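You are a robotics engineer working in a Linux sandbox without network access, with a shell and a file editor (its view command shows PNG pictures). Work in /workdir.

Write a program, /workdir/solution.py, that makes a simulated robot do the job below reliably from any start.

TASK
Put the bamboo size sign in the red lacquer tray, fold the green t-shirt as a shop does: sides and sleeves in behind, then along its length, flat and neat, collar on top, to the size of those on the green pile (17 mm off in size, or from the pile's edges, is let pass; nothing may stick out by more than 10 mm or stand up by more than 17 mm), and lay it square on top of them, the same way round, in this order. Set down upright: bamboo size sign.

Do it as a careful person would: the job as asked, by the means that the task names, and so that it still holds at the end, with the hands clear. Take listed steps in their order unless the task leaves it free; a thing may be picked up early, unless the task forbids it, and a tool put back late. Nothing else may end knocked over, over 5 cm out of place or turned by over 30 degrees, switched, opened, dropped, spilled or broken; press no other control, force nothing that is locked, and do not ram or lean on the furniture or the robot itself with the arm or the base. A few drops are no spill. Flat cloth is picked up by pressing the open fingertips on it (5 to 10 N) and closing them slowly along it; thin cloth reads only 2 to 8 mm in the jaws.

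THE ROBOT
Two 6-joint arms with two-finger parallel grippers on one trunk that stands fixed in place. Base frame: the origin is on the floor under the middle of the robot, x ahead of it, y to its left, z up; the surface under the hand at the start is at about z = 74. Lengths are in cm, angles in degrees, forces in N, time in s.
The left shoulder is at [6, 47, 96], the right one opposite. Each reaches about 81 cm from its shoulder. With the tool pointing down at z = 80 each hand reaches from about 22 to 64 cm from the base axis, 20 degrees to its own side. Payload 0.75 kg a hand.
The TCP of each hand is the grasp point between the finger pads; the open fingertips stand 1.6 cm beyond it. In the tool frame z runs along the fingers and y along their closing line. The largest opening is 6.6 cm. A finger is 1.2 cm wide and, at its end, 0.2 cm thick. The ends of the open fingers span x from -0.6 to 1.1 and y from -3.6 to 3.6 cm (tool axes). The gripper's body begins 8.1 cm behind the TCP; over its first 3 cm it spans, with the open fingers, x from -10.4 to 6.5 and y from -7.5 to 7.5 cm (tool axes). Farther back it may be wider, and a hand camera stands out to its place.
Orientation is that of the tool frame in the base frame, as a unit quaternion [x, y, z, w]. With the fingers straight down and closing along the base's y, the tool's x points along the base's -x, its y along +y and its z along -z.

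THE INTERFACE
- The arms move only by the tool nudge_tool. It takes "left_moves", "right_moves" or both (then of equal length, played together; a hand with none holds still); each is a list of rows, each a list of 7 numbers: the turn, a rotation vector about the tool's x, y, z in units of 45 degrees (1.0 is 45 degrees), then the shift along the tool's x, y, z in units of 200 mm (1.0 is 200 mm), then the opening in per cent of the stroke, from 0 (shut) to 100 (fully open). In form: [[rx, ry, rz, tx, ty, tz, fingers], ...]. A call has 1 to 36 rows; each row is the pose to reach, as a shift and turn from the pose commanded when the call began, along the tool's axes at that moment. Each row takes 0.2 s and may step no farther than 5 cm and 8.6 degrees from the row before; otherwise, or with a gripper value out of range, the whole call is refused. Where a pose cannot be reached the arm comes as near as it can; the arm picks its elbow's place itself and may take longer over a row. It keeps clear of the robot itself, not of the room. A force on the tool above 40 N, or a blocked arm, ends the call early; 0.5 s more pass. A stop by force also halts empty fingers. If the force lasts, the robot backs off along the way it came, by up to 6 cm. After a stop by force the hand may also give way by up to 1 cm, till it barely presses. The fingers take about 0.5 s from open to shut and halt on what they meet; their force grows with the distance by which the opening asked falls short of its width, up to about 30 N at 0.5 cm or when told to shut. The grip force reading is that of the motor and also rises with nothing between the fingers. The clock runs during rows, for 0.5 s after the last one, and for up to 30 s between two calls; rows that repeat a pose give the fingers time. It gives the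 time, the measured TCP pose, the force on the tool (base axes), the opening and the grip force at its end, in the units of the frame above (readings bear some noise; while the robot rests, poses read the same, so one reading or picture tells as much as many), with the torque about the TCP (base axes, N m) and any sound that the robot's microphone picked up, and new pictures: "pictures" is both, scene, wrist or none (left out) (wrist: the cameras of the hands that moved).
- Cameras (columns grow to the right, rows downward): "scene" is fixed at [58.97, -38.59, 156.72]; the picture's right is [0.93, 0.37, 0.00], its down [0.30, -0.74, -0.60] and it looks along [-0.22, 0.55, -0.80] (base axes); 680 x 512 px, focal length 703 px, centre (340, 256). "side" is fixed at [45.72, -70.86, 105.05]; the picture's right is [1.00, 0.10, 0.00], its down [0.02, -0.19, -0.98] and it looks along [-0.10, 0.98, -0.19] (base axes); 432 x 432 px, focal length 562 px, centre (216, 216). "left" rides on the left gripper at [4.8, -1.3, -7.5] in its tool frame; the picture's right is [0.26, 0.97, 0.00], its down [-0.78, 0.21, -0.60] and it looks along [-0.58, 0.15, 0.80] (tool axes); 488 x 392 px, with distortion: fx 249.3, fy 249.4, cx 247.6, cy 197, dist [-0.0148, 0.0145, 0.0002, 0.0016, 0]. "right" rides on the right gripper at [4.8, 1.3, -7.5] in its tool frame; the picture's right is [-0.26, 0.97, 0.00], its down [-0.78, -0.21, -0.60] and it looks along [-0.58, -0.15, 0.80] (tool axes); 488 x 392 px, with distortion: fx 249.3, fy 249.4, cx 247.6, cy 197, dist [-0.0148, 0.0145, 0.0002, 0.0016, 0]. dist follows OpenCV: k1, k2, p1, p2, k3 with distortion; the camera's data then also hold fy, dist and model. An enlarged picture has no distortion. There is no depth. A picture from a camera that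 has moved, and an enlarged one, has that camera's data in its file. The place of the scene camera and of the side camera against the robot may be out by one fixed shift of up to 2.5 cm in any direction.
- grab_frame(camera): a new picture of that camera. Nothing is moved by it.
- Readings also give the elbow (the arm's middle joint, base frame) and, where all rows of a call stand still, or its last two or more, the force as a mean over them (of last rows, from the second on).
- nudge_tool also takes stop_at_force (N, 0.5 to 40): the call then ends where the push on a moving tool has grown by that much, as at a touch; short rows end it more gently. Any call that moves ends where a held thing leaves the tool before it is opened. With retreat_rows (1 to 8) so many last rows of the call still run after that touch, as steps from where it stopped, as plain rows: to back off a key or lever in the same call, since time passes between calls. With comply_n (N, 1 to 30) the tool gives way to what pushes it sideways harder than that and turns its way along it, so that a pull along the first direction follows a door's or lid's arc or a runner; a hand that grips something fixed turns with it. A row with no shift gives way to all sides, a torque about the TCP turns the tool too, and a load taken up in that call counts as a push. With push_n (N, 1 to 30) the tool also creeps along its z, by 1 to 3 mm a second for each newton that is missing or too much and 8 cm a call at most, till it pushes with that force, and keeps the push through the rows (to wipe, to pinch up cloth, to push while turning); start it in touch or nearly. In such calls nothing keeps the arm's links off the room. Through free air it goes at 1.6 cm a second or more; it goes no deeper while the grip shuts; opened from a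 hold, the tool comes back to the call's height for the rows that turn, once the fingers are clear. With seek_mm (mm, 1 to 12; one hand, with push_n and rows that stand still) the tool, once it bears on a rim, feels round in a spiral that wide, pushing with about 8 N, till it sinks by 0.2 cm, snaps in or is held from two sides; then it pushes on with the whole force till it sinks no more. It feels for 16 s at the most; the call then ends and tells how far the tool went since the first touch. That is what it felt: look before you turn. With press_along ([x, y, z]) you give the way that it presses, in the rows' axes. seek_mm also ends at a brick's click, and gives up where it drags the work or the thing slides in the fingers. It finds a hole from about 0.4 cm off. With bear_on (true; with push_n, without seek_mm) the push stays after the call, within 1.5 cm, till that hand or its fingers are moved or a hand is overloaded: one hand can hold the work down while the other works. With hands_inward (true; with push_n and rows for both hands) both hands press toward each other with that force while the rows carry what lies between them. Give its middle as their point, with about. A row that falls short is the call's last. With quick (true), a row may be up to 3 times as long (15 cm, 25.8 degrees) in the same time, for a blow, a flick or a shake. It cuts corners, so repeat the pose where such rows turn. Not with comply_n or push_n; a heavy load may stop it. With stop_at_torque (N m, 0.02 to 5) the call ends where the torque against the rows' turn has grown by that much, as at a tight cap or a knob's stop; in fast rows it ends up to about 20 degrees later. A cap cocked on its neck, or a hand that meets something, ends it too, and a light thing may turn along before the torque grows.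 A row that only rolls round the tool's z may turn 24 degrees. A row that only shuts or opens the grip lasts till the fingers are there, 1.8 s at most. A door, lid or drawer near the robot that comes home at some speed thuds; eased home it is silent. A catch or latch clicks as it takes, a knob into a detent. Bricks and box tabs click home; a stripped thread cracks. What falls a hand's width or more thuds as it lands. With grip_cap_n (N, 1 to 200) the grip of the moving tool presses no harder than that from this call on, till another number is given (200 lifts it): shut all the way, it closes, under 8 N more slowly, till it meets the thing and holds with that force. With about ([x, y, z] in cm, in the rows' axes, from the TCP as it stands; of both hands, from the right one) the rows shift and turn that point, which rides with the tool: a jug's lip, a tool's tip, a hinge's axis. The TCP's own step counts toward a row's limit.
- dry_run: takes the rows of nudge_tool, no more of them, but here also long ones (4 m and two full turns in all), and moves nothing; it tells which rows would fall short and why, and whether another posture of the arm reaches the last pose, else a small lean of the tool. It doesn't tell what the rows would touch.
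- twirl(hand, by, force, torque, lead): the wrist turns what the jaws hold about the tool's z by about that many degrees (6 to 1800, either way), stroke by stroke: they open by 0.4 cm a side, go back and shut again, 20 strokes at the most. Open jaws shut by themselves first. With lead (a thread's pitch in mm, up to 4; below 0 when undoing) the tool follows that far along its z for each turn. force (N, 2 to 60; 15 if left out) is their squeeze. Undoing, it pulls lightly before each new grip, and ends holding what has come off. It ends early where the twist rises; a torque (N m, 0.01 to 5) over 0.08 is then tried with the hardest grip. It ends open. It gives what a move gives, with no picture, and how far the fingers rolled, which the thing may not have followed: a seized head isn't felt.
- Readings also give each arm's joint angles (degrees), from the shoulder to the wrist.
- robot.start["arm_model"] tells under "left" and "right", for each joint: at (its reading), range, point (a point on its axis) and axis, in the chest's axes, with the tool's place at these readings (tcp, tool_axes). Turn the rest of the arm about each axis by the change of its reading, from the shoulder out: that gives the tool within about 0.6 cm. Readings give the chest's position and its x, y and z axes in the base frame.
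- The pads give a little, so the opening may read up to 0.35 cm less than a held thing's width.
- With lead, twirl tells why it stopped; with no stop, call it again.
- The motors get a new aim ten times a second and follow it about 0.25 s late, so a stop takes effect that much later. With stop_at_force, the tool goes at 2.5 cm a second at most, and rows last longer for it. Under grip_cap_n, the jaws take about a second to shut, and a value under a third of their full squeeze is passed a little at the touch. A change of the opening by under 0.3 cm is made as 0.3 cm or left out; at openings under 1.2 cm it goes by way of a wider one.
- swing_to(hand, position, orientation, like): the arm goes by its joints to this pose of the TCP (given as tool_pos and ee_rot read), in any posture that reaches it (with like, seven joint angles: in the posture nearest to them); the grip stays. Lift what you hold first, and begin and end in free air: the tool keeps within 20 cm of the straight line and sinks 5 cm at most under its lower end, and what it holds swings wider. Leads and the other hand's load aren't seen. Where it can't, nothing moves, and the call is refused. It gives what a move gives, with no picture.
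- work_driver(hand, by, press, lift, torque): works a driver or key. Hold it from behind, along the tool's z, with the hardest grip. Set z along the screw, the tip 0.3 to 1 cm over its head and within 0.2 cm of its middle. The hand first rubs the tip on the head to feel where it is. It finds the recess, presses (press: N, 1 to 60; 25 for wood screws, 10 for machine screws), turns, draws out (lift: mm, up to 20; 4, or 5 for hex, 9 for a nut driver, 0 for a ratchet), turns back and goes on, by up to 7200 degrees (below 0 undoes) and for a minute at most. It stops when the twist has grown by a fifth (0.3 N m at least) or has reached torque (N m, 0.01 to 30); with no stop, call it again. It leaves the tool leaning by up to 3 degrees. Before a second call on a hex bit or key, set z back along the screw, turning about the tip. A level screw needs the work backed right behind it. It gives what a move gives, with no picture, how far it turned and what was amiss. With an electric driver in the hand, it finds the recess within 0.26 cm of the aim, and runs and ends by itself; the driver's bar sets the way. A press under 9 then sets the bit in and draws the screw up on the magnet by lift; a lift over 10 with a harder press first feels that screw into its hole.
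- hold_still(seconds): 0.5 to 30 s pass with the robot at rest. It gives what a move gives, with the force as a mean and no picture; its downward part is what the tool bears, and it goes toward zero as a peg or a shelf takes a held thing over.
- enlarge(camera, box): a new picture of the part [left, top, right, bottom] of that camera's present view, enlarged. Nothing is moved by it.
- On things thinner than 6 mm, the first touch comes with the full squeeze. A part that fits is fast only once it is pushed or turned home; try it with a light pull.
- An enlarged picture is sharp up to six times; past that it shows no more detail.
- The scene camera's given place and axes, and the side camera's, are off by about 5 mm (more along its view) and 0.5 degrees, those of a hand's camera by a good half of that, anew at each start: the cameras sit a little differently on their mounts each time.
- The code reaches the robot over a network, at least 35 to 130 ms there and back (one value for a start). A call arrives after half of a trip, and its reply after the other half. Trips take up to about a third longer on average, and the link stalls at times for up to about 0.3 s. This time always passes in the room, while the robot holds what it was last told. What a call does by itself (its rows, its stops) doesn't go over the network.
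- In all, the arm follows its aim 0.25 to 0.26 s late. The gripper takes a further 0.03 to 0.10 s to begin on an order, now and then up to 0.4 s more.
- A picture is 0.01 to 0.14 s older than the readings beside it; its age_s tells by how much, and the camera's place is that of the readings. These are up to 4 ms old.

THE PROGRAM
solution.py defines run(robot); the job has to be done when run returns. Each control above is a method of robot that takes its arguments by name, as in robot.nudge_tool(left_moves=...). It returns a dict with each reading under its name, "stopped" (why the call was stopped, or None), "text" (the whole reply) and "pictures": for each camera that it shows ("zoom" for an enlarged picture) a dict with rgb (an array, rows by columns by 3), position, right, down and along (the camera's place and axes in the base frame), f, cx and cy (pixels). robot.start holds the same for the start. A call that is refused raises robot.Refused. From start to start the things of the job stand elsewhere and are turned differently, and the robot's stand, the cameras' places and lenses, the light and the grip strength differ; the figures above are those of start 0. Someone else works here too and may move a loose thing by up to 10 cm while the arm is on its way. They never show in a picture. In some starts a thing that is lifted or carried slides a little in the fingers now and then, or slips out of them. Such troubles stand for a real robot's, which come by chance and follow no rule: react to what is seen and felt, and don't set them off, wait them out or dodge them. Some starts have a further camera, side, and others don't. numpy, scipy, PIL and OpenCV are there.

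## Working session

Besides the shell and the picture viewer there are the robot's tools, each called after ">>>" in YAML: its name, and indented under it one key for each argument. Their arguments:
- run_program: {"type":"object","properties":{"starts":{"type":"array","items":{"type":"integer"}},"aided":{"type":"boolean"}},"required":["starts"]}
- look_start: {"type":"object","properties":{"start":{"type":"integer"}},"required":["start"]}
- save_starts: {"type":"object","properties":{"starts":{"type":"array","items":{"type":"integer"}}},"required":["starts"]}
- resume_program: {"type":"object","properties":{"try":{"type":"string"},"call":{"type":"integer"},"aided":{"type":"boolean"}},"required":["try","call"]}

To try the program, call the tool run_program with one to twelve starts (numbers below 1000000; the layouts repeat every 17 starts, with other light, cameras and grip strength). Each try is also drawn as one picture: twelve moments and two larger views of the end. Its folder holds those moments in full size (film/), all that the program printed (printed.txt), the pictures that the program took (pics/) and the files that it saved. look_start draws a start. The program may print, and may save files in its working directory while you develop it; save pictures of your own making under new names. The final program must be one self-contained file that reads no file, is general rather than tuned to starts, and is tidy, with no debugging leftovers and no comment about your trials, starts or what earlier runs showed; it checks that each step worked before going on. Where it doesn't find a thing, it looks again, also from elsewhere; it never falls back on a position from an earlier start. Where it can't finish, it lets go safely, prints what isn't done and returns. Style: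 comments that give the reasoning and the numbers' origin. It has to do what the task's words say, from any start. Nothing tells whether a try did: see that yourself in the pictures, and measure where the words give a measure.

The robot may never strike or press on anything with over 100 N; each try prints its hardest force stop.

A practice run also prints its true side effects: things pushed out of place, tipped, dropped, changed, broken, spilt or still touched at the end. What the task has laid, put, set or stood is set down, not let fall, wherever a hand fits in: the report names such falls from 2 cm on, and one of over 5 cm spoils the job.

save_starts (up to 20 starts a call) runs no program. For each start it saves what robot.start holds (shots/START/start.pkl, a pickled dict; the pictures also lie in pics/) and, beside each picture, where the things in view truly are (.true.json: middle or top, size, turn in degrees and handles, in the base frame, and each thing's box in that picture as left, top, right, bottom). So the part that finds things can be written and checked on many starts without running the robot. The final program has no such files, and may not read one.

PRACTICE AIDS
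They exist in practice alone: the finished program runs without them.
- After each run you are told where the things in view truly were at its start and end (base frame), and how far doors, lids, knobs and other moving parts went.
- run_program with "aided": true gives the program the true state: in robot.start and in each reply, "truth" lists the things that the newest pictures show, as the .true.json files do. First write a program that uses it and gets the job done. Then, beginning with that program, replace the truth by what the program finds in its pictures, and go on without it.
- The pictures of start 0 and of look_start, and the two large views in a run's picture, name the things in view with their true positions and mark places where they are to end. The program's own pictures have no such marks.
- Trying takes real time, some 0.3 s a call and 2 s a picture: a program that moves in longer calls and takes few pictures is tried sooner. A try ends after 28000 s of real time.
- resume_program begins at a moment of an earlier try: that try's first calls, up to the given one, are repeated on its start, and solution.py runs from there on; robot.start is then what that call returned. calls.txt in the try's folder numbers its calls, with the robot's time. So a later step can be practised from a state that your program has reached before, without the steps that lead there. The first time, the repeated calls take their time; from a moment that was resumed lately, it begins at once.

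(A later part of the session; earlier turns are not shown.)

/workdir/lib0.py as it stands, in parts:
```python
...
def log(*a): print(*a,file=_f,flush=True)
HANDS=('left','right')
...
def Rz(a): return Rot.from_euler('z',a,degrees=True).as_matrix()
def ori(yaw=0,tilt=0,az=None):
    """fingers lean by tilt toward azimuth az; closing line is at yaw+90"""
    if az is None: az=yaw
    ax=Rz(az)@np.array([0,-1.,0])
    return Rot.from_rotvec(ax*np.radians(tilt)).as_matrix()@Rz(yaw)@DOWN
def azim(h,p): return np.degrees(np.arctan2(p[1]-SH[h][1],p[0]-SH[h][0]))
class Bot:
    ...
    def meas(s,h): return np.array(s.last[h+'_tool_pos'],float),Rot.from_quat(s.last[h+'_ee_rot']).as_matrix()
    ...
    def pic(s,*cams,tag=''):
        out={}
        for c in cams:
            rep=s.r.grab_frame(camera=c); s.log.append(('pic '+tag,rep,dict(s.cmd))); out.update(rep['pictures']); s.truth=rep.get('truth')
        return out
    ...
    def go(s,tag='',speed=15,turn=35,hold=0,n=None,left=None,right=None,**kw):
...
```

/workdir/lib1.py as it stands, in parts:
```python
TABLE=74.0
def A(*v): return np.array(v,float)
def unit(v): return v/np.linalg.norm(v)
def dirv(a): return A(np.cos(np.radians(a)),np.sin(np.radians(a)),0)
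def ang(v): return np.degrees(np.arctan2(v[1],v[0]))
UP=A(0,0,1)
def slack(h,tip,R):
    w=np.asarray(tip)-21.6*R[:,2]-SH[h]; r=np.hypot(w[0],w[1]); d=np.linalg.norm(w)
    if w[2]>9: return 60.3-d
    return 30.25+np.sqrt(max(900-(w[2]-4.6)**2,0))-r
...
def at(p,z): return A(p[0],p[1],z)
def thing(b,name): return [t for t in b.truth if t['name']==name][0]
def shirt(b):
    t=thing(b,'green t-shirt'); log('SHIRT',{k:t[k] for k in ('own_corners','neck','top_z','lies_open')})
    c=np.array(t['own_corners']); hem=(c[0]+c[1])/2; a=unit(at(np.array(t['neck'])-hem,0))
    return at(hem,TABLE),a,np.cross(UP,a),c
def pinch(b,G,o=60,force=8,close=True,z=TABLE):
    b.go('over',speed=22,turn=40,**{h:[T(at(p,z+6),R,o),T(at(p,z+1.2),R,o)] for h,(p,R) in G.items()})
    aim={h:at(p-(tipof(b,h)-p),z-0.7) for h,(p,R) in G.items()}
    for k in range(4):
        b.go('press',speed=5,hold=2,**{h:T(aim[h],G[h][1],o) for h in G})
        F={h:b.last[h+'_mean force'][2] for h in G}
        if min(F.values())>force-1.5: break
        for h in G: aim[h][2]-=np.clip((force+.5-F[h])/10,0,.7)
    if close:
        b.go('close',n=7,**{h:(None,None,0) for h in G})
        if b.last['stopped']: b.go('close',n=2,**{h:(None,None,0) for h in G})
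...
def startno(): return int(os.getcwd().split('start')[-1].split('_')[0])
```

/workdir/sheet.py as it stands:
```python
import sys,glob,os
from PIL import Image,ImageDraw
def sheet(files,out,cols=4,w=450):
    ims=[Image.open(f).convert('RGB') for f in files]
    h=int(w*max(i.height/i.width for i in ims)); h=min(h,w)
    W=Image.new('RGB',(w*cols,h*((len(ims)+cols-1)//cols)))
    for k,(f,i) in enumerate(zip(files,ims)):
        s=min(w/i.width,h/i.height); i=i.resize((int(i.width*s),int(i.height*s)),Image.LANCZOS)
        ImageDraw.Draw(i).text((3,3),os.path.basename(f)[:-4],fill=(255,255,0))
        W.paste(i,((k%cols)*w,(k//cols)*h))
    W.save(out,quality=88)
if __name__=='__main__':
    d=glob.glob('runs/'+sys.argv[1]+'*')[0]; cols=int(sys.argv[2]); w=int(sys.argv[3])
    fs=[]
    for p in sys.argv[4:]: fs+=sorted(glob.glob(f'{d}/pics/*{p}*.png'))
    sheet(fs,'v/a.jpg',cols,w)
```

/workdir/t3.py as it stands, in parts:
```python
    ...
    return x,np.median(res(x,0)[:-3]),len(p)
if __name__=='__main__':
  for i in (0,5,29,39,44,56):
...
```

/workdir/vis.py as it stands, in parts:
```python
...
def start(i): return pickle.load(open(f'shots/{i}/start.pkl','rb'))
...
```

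View /workdir/v/a.jpg

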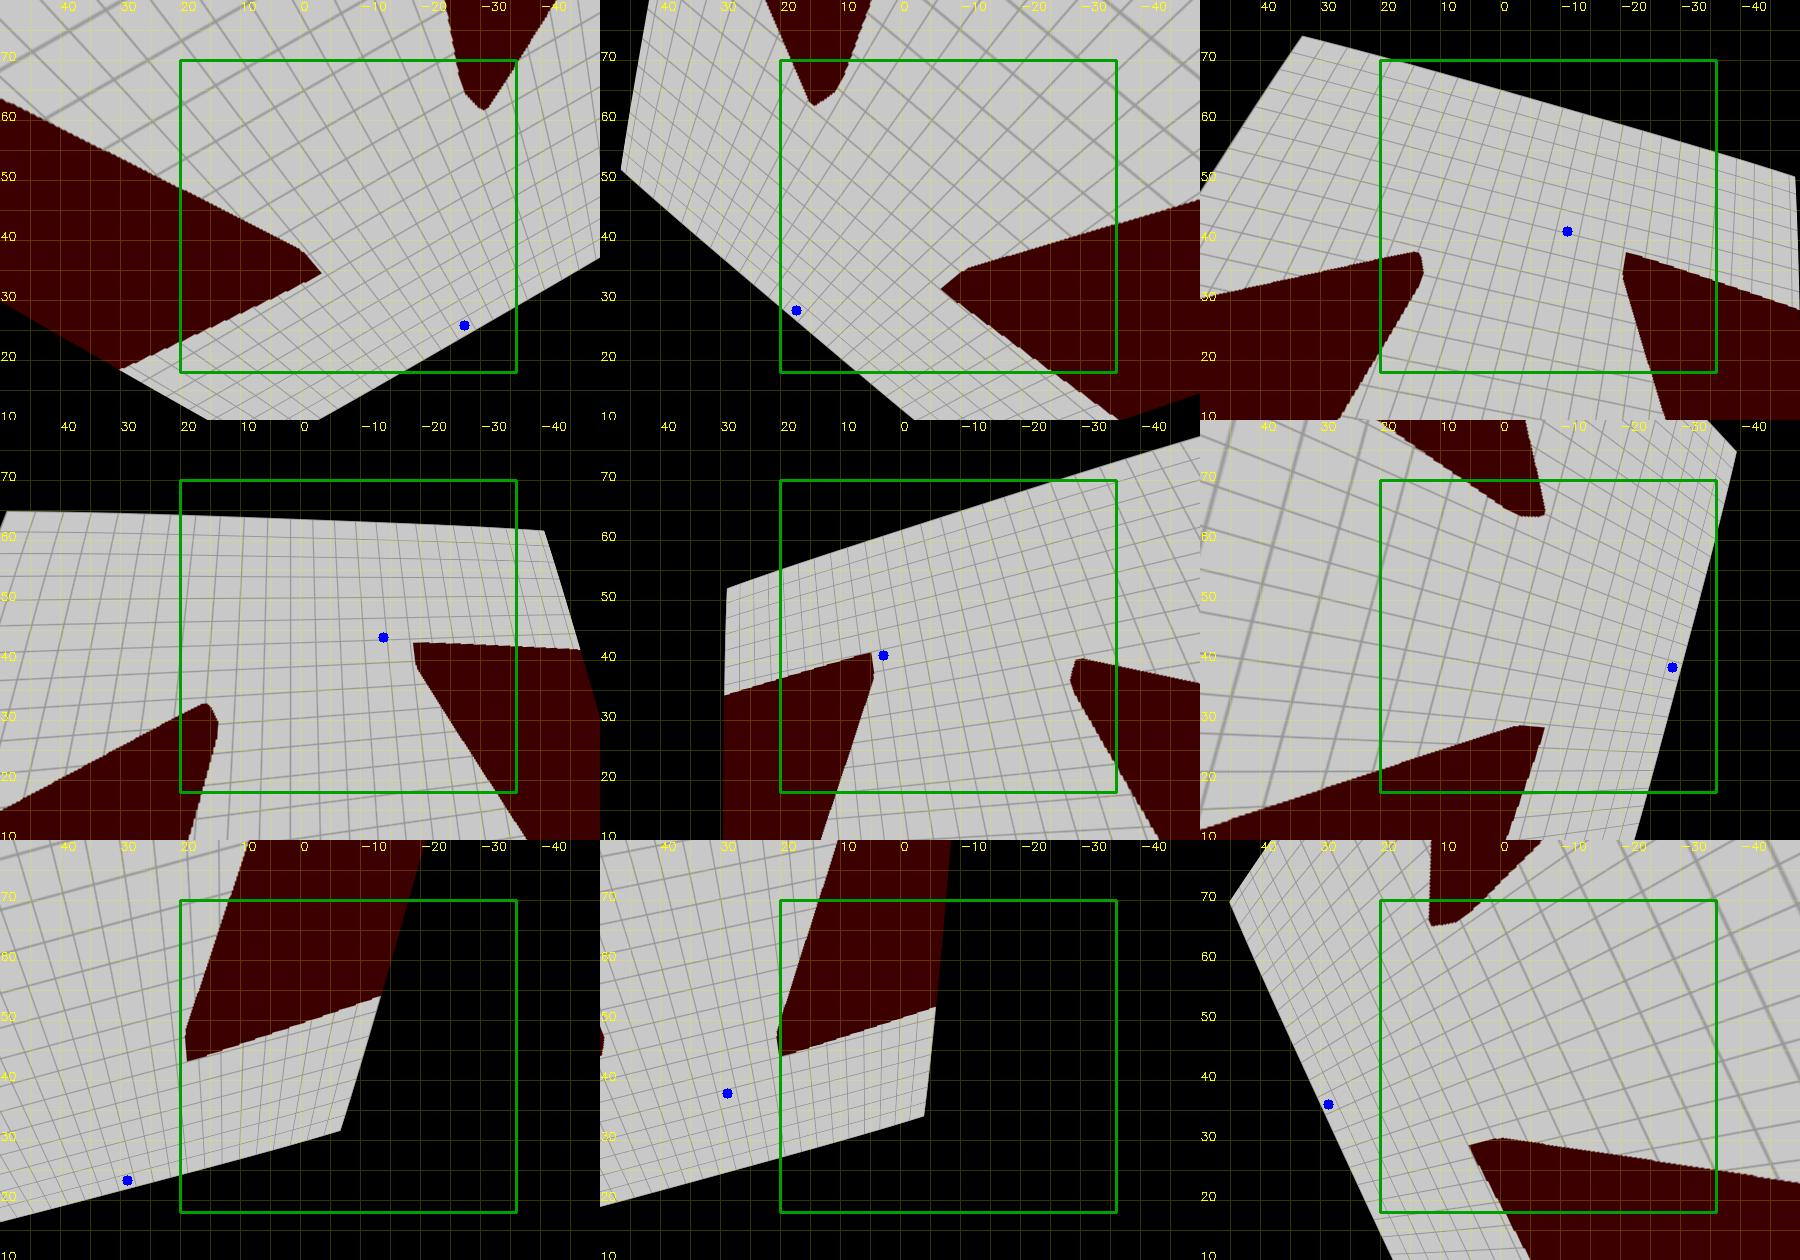

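```bash
cd /workdir && python3 - <<'E'
import pickle
L=pickle.load(open('runs/006_start44/log.pkl','rb'))
print(L[6][1]['text'][:2500]); print([k for k in L[6][1]])
L=pickle.load(open('runs/002_start0/log.pkl','rb'))
for t,r,c in L:
    if t.startswith('push'): print(t,[l for l in r['text'].split('\n') if not l.startswith(('left_','right_','chest'))])
import json
for i in range(17):
    T={}
    for f in ('scene','left','right','side'):
        try: tr=json.load(open(f'shots/{i}/pics/000_{f}.true.json'))['things']
        except: continue
        for t in tr:
            if t['name']=='folded green t-shirt' and t['centre'][2]<76: continue
            T.setdefault(t['name'],t)
    s=T['green t-shirt']; print(i,'hem',[round((a+b)/2,1) for a,b in zip(*s['own_corners'][:2])][:2],'neck',s['neck'][:2],'pile',T['folded green t-shirt']['centre'][:2],T['folded green t-shirt']['yaw'],'tray',T['lacquer tray']['centre'][:2],T['lacquer tray']['yaw'],'towel ymin',min(c[1] for c in T['tea towel']['corners']) if 'tea towel' in T else None)
E
grep -A12 -i "dry" runs/002_start0/printed.txt | head -20
```

```text
time: 12.3
left_tool_pos: [51.68, 6.99, 75.76]
left_ee_rot: [0.428, 0.902, -0.014, 0.054]
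left_force: [-2.6, 0.4, 6.9]
left_torque: [-0.02, 0.0, 0.09]
left_width: 0.0
left_gripper_force: 19.4
left_joint angles: [41.3, 64.2, 0.0, 41.4, -0.2, 68.1, -9.5]
left_elbow: [28.29, 27.5, 103.7]
right_tool_pos: [30.23, -18.34, 75.9]
right_ee_rot: [-0.336, 0.942, 0.007, 0.013]
right_force: [6.1, 1.5, 7.2]
right_torque: [-0.17, 0.07, 0.13]
right_width: 0.0
right_gripper_force: 17.6
right_joint angles: [49.9, 27.2, 0.0, 116.2, -0.1, 34.9, 10.7]
right_elbow: [18.3, -32.4, 119.91]
left joints allow a turn about the tool's z of: [160.0, -180.0]
right joints allow a turn about the tool's z of: [160.0, -180.0]
chest position: [-0.02, 0.0, 96.0]
chest axes: [[1.0, 0.0, 0.0002], [0.0, 1.0, 0.0], [-0.0002, 0.0, 1.0]]
['stopped', 'text', 'time', 'left_tool_pos', 'left_ee_rot', 'left_force', 'left_torque', 'left_width', 'left_gripper_force', 'left_joint angles', 'left_elbow', 'right_tool_pos', 'right_ee_rot', 'right_force', 'right_torque', 'right_width', 'right_gripper_force', 'right_joint angles', 'right_elbow', "left joints allow a turn about the tool's z of", "right joints allow a turn about the tool's z of", 'chest position', 'chest axes', 'truth', 'pictures']
push ['time: 32.4', "right joints allow a turn about the tool's z of: [130.0, -210.0]"]
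push close ['time: 35.4', "right joints allow a turn about the tool's z of: [130.0, -210.0]", 'stopped in row 7 (right hand): the held thing left the tool; the commanded pose is now the measured one']
0 hem [21.5, -6.0] neck [65.0, -6.9] pile [33.5, 31.7] -87.0 tray [64.4, 30.9] -81.0 towel ymin 47.5
1 hem [23.4, -10.6] neck [66.8, -11.0] pile [33.0, 30.0] -93.0 tray [58.6, 30.2] -65.0 towel ymin 42.5
2 hem [24.4, -6.0] neck [67.8, -6.5] pile [33.4, 33.3] -85.0 tray [63.3, 33.7] -67.0 towel ymin 47.5
3 hem [24.0, -3.3] neck [67.2, -8.2] pile [33.5, 33.0] -86.0 tray [57.6, 32.3] -81.0 towel ymin 47.5
4 hem [24.4, -4.3] neck [67.6, -9.1] pile [33.4, 30.6] -89.0 tray [62.0, 31.5] -59.0 towel ymin 47.5
5 hem [25.6, -5.5] neck [68.8, -9.5] pile [33.0, 32.9] -86.0 tray [59.1, 37.2] -91.0 towel ymin 47.5
6 hem [24.3, -3.8] neck [67.6, -7.0] pile [33.7, 32.6] -85.0 tray [58.5, 34.1] -100.0 towel ymin 47.5
7 hem [22.8, -3.5] neck [65.8, -10.2] pile [33.3, 31.7] -94.0 tray [62.0, 36.7] -90.0 towel ymin 47.5
8 hem [18.4, -6.2] neck [61.8, -7.1] pile [29.1, 32.6] -90.0 tray [55.6, 29.4] -85.0 towel ymin 47.5
9 hem [24.1, -4.7] neck [67.4, -8.9] pile [33.1, 30.0] -93.0 tray [60.4, 32.7] -95.0 towel ymin 47.5
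10 hem [28.1, -8.7] neck [71.1, -15.3] pile [38.1, 29.9] -83.0 tray [62.3, 30.3] -81.0 towel ymin 42.5
11 hem [24.8, -4.5] neck [68.2, -7.2] pile [32.7, 30.5] -92.0 tray [60.3, 30.7] -63.0 towel ymin 47.5
12 hem [26.3, -9.2] neck [69.7, -12.1] pile [38.7, 30.6] -91.0 tray [60.5, 34.6] -98.0 towel ymin 42.5
13 hem [26.1, -10.5] neck [69.4, -13.8] pile [33.2, 31.0] -90.0 tray [61.2, 27.8] -90.0 towel ymin 42.5
14 hem [22.7, -3.5] neck [65.7, -9.6] pile [32.7, 30.1] -89.0 tray [60.6, 32.0] -56.0 towel ymin 47.5
15 hem [24.0, -10.8] neck [67.4, -13.2] pile [33.4, 30.4] -85.0 tray [54.7, 31.5] -90.0 towel ymin 42.5
16 hem [27.4, -9.3] neck [70.6, -14.4] pile [38.7, 31.5] -94.0 tray [65.3, 29.7] -93.0 towel ymin 42.5
```

```bash
cd /workdir && cat > lib2.py <<'E'
LOOK={'left':(A(38,20,113),ori(-80)),'right':(A(39,-31,113),ori(85))}
def about(axis,deg): return Rot.from_rotvec(unit(axis)*np.radians(deg)).as_matrix()
def reach(h,tip,R0,margin=1.0,az=None):
    ax=np.cross(dirv(azim(h,tip) if az is None else az),UP)
    for t in np.arange(0,75,1.):
        R=about(ax,t)@R0
        if slack(h,tip,R)>=margin: return R
    log('UNREACHABLE',h,np.round(tip,1)); return about(ax,45)@R0
def fast(b,tag,**kw): return b.go(tag,speed=50,turn=110,quick=True,**kw)
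def look(b,*cams):
    fast(b,'look',hold=1,**{h:T(*LOOK[h],100) for h in HANDS})
    b.pic(*(cams or ('left','right','side'))); return shirt(b)
def hover(b,G,o,z=1.5):
    fast(b,'to',**{h:T(at(p,TABLE+z+6),R,o) for h,(p,R) in G.items()})
    b.go('hover',speed=15,**{h:T(at(p,TABLE+z)-(at(b.meas(h)[0]-b.cmd[h][0],0))*.5,R,o) for h,(p,R) in G.items()})
def pinch(b,G,o=55,force=6,shift=None,z=1.2):
    hover(b,G,o,z)
    b.go('press',n=5,push_n=force,**{h:(b.cmd[h][0]-.8*UP,) for h in G})
    b.go('close',n=5,push_n=force,**{h:(b.cmd[h][0]+(shift[h] if shift else -.1*UP),None,0) for h in G})
    if b.last['stopped']: b.go('close',n=1,**{h:(None,None,0) for h in G})
def release(b,hands=HANDS,o=50,up=7,away=None):
    b.go('release',speed=14,n=3,**{h:[(b.cmd[h][0]+.2*UP,None,o),(b.cmd[h][0]+up*UP+(away[h] if away else 0),None,o)] for h in hands})
def slide(b,P,yaw,C,moves,frac=1.,z=1.2):
    G={h:(P[h],reach(h,at(P[h],73),ori(yaw[h]))) for h in P}
    hover(b,G,0,z)
    W={h:[] for h in P}
    for t,c in [(0,C)]+moves:
        for h in P:
            p=at(c,TABLE+z-1.4)+Rz(t)@at(P[h]-C,0); W[h].append(T(p,reach(h,p-UP,ori(yaw[h]+t*frac))))
    b.go('touch',n=3,push_n=3,**{h:W[h][0] for h in P})
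    b.go('slide',speed=14,turn=42,n=2,push_n=3,**{h:W[h][1:] for h in P})
    b.go('up',speed=20,**{h:(b.cmd[h][0]+7*UP,) for h in P})
def front(b): return b.pile[0]-15.8
def turn1(b):
    O,a,l,c=shirt(b); t0=ang(a); C=O+22.5*a; x=front(b)+27
    th=np.linspace(t0,90,13)
    cy=np.interp(th,[t0,t0+12,45,90],[C[1],min(C[1],-11.5),min(C[1],-11.5),-8]); cx=np.interp(th,[t0,20,55,90],[C[0],x,x,x+1])
    slide(b,{'left':O+32*a+12*l,'right':O+8*a-10*l},{'left':-70,'right':20},C,[(t-t0,A(x,y,0)) for t,x,y in list(zip(th,cx,cy))[1:]])
def path(b,tag,P,R0,speed=12,**kw):
    b.go(tag,speed=speed,turn=42,**{h:[T(p,reach(h,p,R0[h][i] if isinstance(R0[h],list) else R0[h])) for i,p in enumerate(P[h])] for h in P},**kw)
def side(h,p,t=90): 
    y=t-180 if h=='left' else t
    return reach(h,p-UP,ori(y),az=y)
def down_frame(b):
    t=thing(b,'green t-shirt'); c=np.array(t['own_corners']); d=at(np.array(t['neck'])-c[1],0)
    a=Rz(np.degrees(np.arctan2(16.65,43.5)))@unit(d); n=np.cross(UP,a)
    return at(c[1],TABLE)-16.65*n,a,n
E
cat > e5.py <<'E'
def flip(b,s1):
    O,a,l,c=shirt(b)
    P={'left':O+39*a+s1*l,'right':O+3.5*a+s1*l}
    pinch(b,{h:(P[h],side(h,P[h],ang(a))) for h in P})
    Y={'left':8.5,'right':-27.8}; x0=front(b)+3; x1=x0+36
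    def seg(K,tag,sp):
        b.go(tag,speed=sp,turn=42,**{h:[T(p,side(h,p)) for p in [A(P[h][0] if x is None else x,P[h][1] if z<5 and x is None else Y[h],TABLE+z) for x,z in K]] for h in P})
    seg([(None,4),(None,17),(x0+5,31),(x0,37)],'lift',18); b.pic('side')
    seg([(x0+3,35),(x0+19,17)],'lay',14); b.pic('side')
    seg([(x1-6,5.5),(x1-3,2.5),(x1,1.2)],'lay',12); b.pic('side')
    release(b)
def over(b,mode,tilt,sf=10):
    O,a,n=down_frame(b); t=ang(a)
    P={'left':O+33*a+22.2*n,'right':O+2.5*a+14.7*n}
    R={h:side(h,P[h],t) for h in P}; sh={h:-1.8*n for h in P}; s0={'left':20.4,'right':12.9}
    if mode=='axial':
        P['right']=O+2.5*a+15.8*n; R['right']=ori(t-90); sh['right']=1.8*a; s0['right']=15.3
    pinch(b,{h:(P[h],R[h]) for h in P},shift=sh)
    Q={h:P[h]+sh[h] for h in P}; W={}
    for h in P:
        L=s0[h]-sf
        K=[(.05*L,.3*L+1),(.4*L,.7*L+1),(L+.5,L+1),(1.6*L+1,.7*L+1.5),(2*L+(2 if mode=='shoot' else .5),.25*L+1.8),(2*L,1.6)]
        W[h]=[Q[h]-u*n+z*UP for u,z in K]
    RR={'left':[ori(t-180)]*6,'right':[about(np.cross(UP,-n),tilt*k)@R['right'] for k in (.1,.3,.6,.9,1,1)]}
    path(b,'over',{h:W[h][:3] for h in P},{h:RR[h][:3] for h in P}); b.pic('side')
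    path(b,'over',{h:W[h][3:] for h in P},{h:RR[h][3:] for h in P}); b.pic('side')
    release(b,away={h:-3*n for h in P})
    return O,a,n
def turn2(b,O,a):
    t0=ang(a); C=O+22.5*a; th=np.linspace(t0,180,13); x=max(43.5,front(b)+24)
    slide(b,{'left':O+36*a,'right':O+9*a},{'left':-90,'right':10},C,[(t-t0,C+(A(x,-2,TABLE)-C)*k) for t,k in list(zip(th,np.linspace(0,1,13)))[1:]],z=1.6)
def half(b,o):
    t=thing(b,'green t-shirt'); c=np.array(t['own_corners']); neck=at(t['neck'],TABLE)
    O=at((c[0]+c[1])/2,TABLE); a=unit(neck-O); n=np.cross(UP,-a); t0=ang(-a); O=neck-43.5*a
    P={'left':O+39*a+6.5*n,'right':O+39*a-6.5*n}; R={'left':ori(t0-90,32),'right':ori(t0+90,32)}
    d=o*.033
    pinch(b,{h:(P[h],R[h]) for h in P},o=o,force=8,shift={h:-d*a for h in P},z=1.6)
    L=17.7-d; K=[(.07*L,.22*L),(.4*L,.64*L),(L,.95*L),(1.6*L,.68*L),(1.9*L,.33*L),(2*L-.5,2.5)]
    W={h:[P[h]-(u+d)*a+z*UP for u,z in K] for h in P}
    path(b,'half',{h:W[h][:3] for h in P},R); b.pic('side','scene')
    path(b,'half',{h:W[h][3:] for h in P},R); b.pic('side')
    release(b,away={h:-2*a for h in P})
V={0:(10,'lat',0,55),39:(10,'lat',45,65),44:(9.5,'axial',50,55),29:(9,'shoot',25,65)}
def job(b):
    b.truth=b.r.start['truth']; b.pile=max((t['centre'] for t in b.truth if t['name']=='folded green t-shirt'),key=lambda c:c[2])
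    s1,mode,tilt,o=V[startno()]
    look(b,'left','right','scene'); turn1(b); look(b,'left','right')
    flip(b,s1); look(b)
    O,a,n=over(b,mode,tilt); look(b)
    turn2(b,O,a); look(b)
    half(b,o); look(b,'left','right','side','scene')
E
cat lib0.py lib1.py lib2.py e5.py > solution.py
cat > mock.py <<'E'
"""kinematic stand-in: catches exceptions, refused rows and unreachable poses before a slow real run"""
import sys,pickle,json,numpy as np,os,glob
from scipy.spatial.transform import Rotation as Rot
class Mock:
    class Refused(Exception): pass
    def __init__(s,start):
        s.start=start; s.t=0; s.truth=start.get('truth'); s.o={'left':100,'right':100}
        s.P={h:(np.array(start[h+'_tool_pos'],float),Rot.from_quat(start[h+'_ee_rot']).as_matrix()) for h in ('left','right')}
    def rep(s):
        r=dict(s.start); r.update(time=round(s.t,1),stopped=None,text='',pictures={},truth=s.truth)
        for h,(p,R) in s.P.items(): r[h+'_tool_pos']=list(p); r[h+'_ee_rot']=list(Rot.from_matrix(R).as_quat()); r[h+'_mean force']=[0,0,9]; r[h+'_width']=max(.5,s.o[h]*.066)
        return r
    def nudge_tool(s,left_moves=None,right_moves=None,quick=False,**kw):
        k=3 if quick else 1
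        for h,M in (('left',left_moves),('right',right_moves)):
            if M is None: continue
            assert 1<=len(M)<=36; p0,R0=s.P[h]
            for m in M:
                m=np.array(m); p=p0+R0@m[3:6]*20; R=R0@Rot.from_rotvec(m[:3]*np.pi/4).as_matrix()
                assert np.linalg.norm(p-s.P[h][0])<=5*k and np.degrees(Rot.from_matrix(R.T@s.P[h][1]).magnitude())<=8.6*k,'row too long'
                s.P[h]=(p,R); s.o[h]=m[6]
            n=len(M)
        s.t+=.2*n+.6; return s.rep()
    def grab_frame(s,camera): r=s.rep(); r['pictures']={camera:s.start['pictures'].get(camera)}; return r
    def enlarge(s,camera,box): return s.grab_frame(camera)
    def hold_still(s,seconds): s.t+=seconds; return s.rep()
    def swing_to(s,hand,position,orientation,like=None): s.P[hand]=(np.array(position),Rot.from_quat(orientation).as_matrix()); s.t+=1; return s.rep()
if __name__=='__main__':
    L=pickle.load(open(f'runs/{sys.argv[1]}/log.pkl','rb')); k=int(sys.argv[2]) if len(sys.argv)>2 else 0
    st={}
    for _,r,_ in L[:k+1]: st={**st,**{a:b for a,b in r.items() if b is not None and not(isinstance(b,(list,dict)) and not len(b))}}
    src=open('solution.py').read(); g={}
    exec(src,g); g['startno']=lambda:int(sys.argv[1].split('start')[1].split('_')[0]); g['Bot'].save=lambda s:None
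    g['log']=lambda *a: print(*a) if 'UNREACH' in str(a[0]) else None
    m=Mock(st); g['run'](m); print('ok, sim time',round(m.t))
E
python3 mock.py 006_start44 | tail -3
```

```text
UNREACHABLE left [ 57.6 -19.8  84.2]
UNREACHABLE left [ 48.2 -18.3  89.1]
ok, sim time 83
```

>>> run_program:
  starts: [0,39,44,29]
  aided: true

```text
start 0: the program ran to its end; ended at 102 s after 64 calls; force stops 0; side effects: none; picture: runs/007_start0/film.png
truly, at the start (base frame, cm): bamboo size sign middle [33.2, 31.3, 80.9], turned -83.0 degrees; red lacquer tray top [64.4, 30.9, 74.5], turned -81.0 degrees; green t-shirt middle [44.7, -6.5, 74.2], its own corners (two of the hem, then the upper outer ends) [[21.9, 10.6, 74.2], [21.2, -22.7, 74.2], [55.7, -32.0, 74.3], [56.7, 18.5, 74.3]], the middle of its top edge [65.0, -6.9, 74.2], 100% lying open; folded green t-shirt middle [33.5, 31.7, 77.1], turned -87.0 degrees; folded green t-shirt middle [34.7, 31.1, 75.0], turned -90.0 degrees; tea towel middle [37.4, 58.1, 75.4], its own corners [[40.0, 56.5, 74.1], [45.5, 52.7, 74.1], [32.6, 50.9, 74.1], [26.9, 67.8, 74.7]], 37% lying open; lacquer tray middle [64.4, 30.9, 74.6], turned -81.0 degrees
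truly, at the end (base frame, cm): bamboo size sign middle [33.2, 31.3, 80.9], turned -83.0 degrees; red lacquer tray top [64.4, 30.9, 74.5], turned -81.0 degrees; green t-shirt middle [53.6, -3.7, 75.7], its own corners (two of the hem, then the upper outer ends) [[64.8, -2.0, 75.8], [64.4, -6.0, 76.4], [50.5, -8.7, 75.3], [56.0, -8.7, 76.4]], the middle of its top edge [54.0, -4.7, 78.2], 23% lying open; folded green t-shirt middle [33.5, 31.7, 77.1], turned -87.0 degrees; folded green t-shirt middle [34.7, 31.1, 75.0], turned -90.0 degrees

start 39: the program ran to its end; ended at 83 s after 64 calls; force stops 0; side effects: none; picture: runs/007_start39/film.png
truly, at the start (base frame, cm): bamboo size sign middle [32.7, 32.5, 80.9], turned -82.0 degrees; red lacquer tray top [59.1, 37.2, 74.5], turned -91.0 degrees; green t-shirt middle [48.6, -7.7, 74.2], its own corners (two of the hem, then the upper outer ends) [[27.1, 11.1, 74.2], [24.0, -22.1, 74.2], [57.7, -33.8, 74.3], [62.4, 16.4, 74.3]], the middle of its top edge [68.8, -9.5, 74.2], 100% lying open; folded green t-shirt middle [33.0, 32.9, 77.1], turned -86.0 degrees; folded green t-shirt middle [34.4, 32.4, 75.0], turned -88.0 degrees; lacquer tray middle [59.1, 37.2, 74.6], turned -91.0 degrees; tea towel middle [37.4, 58.1, 75.4], its own corners [[40.0, 56.5, 74.1], [45.5, 52.7, 74.1], [32.6, 50.9, 74.1], [26.9, 67.8, 74.7]], 37% lying open
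truly, at the end (base frame, cm): bamboo size sign middle [32.7, 32.5, 80.9], turned -82.0 degrees; red lacquer tray top [59.1, 37.2, 74.5], turned -91.0 degrees; green t-shirt middle [54.5, -4.0, 75.6], its own corners (two of the hem, then the upper outer ends) [[65.2, -2.0, 74.9], [63.9, -6.8, 76.9], [55.0, -0.2, 74.8], [57.5, -10.6, 75.5]], the middle of its top edge [55.1, -5.1, 77.5], 24% lying open; folded green t-shirt middle [33.0, 32.9, 77.1], turned -86.0 degrees; folded green t-shirt middle [34.4, 32.4, 75.0], turned -88.0 degrees

start 44: the program ran to its end; ended at 80 s after 64 calls; force stops 0; side effects: none; picture: runs/007_start44/film.png
truly, at the start (base frame, cm): bamboo size sign middle [37.9, 29.6, 80.9], turned -79.0 degrees; red lacquer tray top [62.3, 30.3, 74.5], turned -81.0 degrees; green t-shirt middle [51.0, -12.2, 74.2], its own corners (two of the hem, then the upper outer ends) [[30.7, 7.8, 74.2], [25.6, -25.1, 74.2], [58.4, -38.8, 74.2], [66.2, 11.0, 74.3]], the middle of its top edge [71.1, -15.3, 74.2], 100% lying open; folded green t-shirt middle [38.1, 29.9, 77.1], turned -83.0 degrees; folded green t-shirt middle [39.5, 29.7, 75.0], turned -86.0 degrees; tea towel middle [42.4, 53.1, 75.4], its own corners [[45.0, 51.5, 74.1], [50.5, 47.7, 74.1], [37.6, 45.9, 74.1], [31.9, 62.8, 74.7]], 37% lying open; lacquer tray middle [62.3, 30.3, 74.6], turned -81.0 degrees
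truly, at the end (base frame, cm): bamboo size sign middle [37.9, 29.6, 80.9], turned -79.0 degrees; red lacquer tray top [62.3, 30.3, 74.5], turned -81.0 degrees; green t-shirt middle [53.9, -3.6, 75.4], its own corners (two of the hem, then the upper outer ends) [[67.2, -1.8, 74.8], [63.7, -4.0, 76.9], [52.3, -2.8, 74.5], [54.2, -10.3, 75.5]], the middle of its top edge [55.5, -4.6, 77.5], 28% lying open; folded green t-shirt middle [38.1, 29.9, 77.1], turned -83.0 degrees; folded green t-shirt middle [39.5, 29.7, 75.0], turned -86.0 degrees

start 29: the program ran to its end; ended at 91 s after 64 calls; force stops 0; side effects: none; picture: runs/007_start29/film.png
truly, at the start (base frame, cm): bamboo size sign middle [38.3, 30.3, 80.9], turned -87.0 degrees; red lacquer tray top [60.5, 34.6, 74.5], turned -98.0 degrees; green t-shirt middle [49.4, -10.7, 74.2], its own corners (two of the hem, then the upper outer ends) [[27.4, 7.4, 74.2], [25.2, -25.8, 74.2], [59.2, -36.7, 74.3], [62.5, 13.7, 74.3]], the middle of its top edge [69.7, -12.1, 74.2], 100% lying open; folded green t-shirt middle [38.7, 30.6, 77.1], turned -91.0 degrees; folded green t-shirt middle [39.7, 29.7, 75.0], turned -93.0 degrees; lacquer tray middle [60.5, 34.6, 74.6], turned -98.0 degrees; tea towel middle [42.4, 53.1, 75.4], its own corners [[45.0, 51.5, 74.1], [50.5, 47.7, 74.1], [37.6, 45.9, 74.1], [31.9, 62.8, 74.7]], 37% lying open
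truly, at the end (base frame, cm): bamboo size sign middle [38.3, 30.3, 80.9], turned -87.0 degrees; red lacquer tray top [60.5, 34.6, 74.5], turned -98.0 degrees; green t-shirt middle [58.3, -4.4, 75.7], its own corners (two of the hem, then the upper outer ends) [[68.9, -5.2, 74.8], [67.7, -5.8, 75.5], [60.8, -0.9, 75.0], [59.4, -11.0, 75.4]], the middle of its top edge [62.0, -5.0, 79.1], 22% lying open; folded green t-shirt middle [38.7, 30.6, 77.1], turned -91.0 degrees; folded green t-shirt middle [39.7, 29.7, 75.0], turned -93.0 degrees
```

```bash
cd /workdir; python3 - <<'E'
from sheet import sheet
import glob
fs=[]
for r in (0,39): fs+=sorted(glob.glob(f'runs/007_start{r}/pics/*side.png'))
sheet(fs,'v/a.jpg',6,330)
fs=[]
for r in (44,29): fs+=sorted(glob.glob(f'runs/007_start{r}/pics/*side.png'))
sheet(fs,'v/b.jpg',6,330)
E
```

```text
(no output)
```

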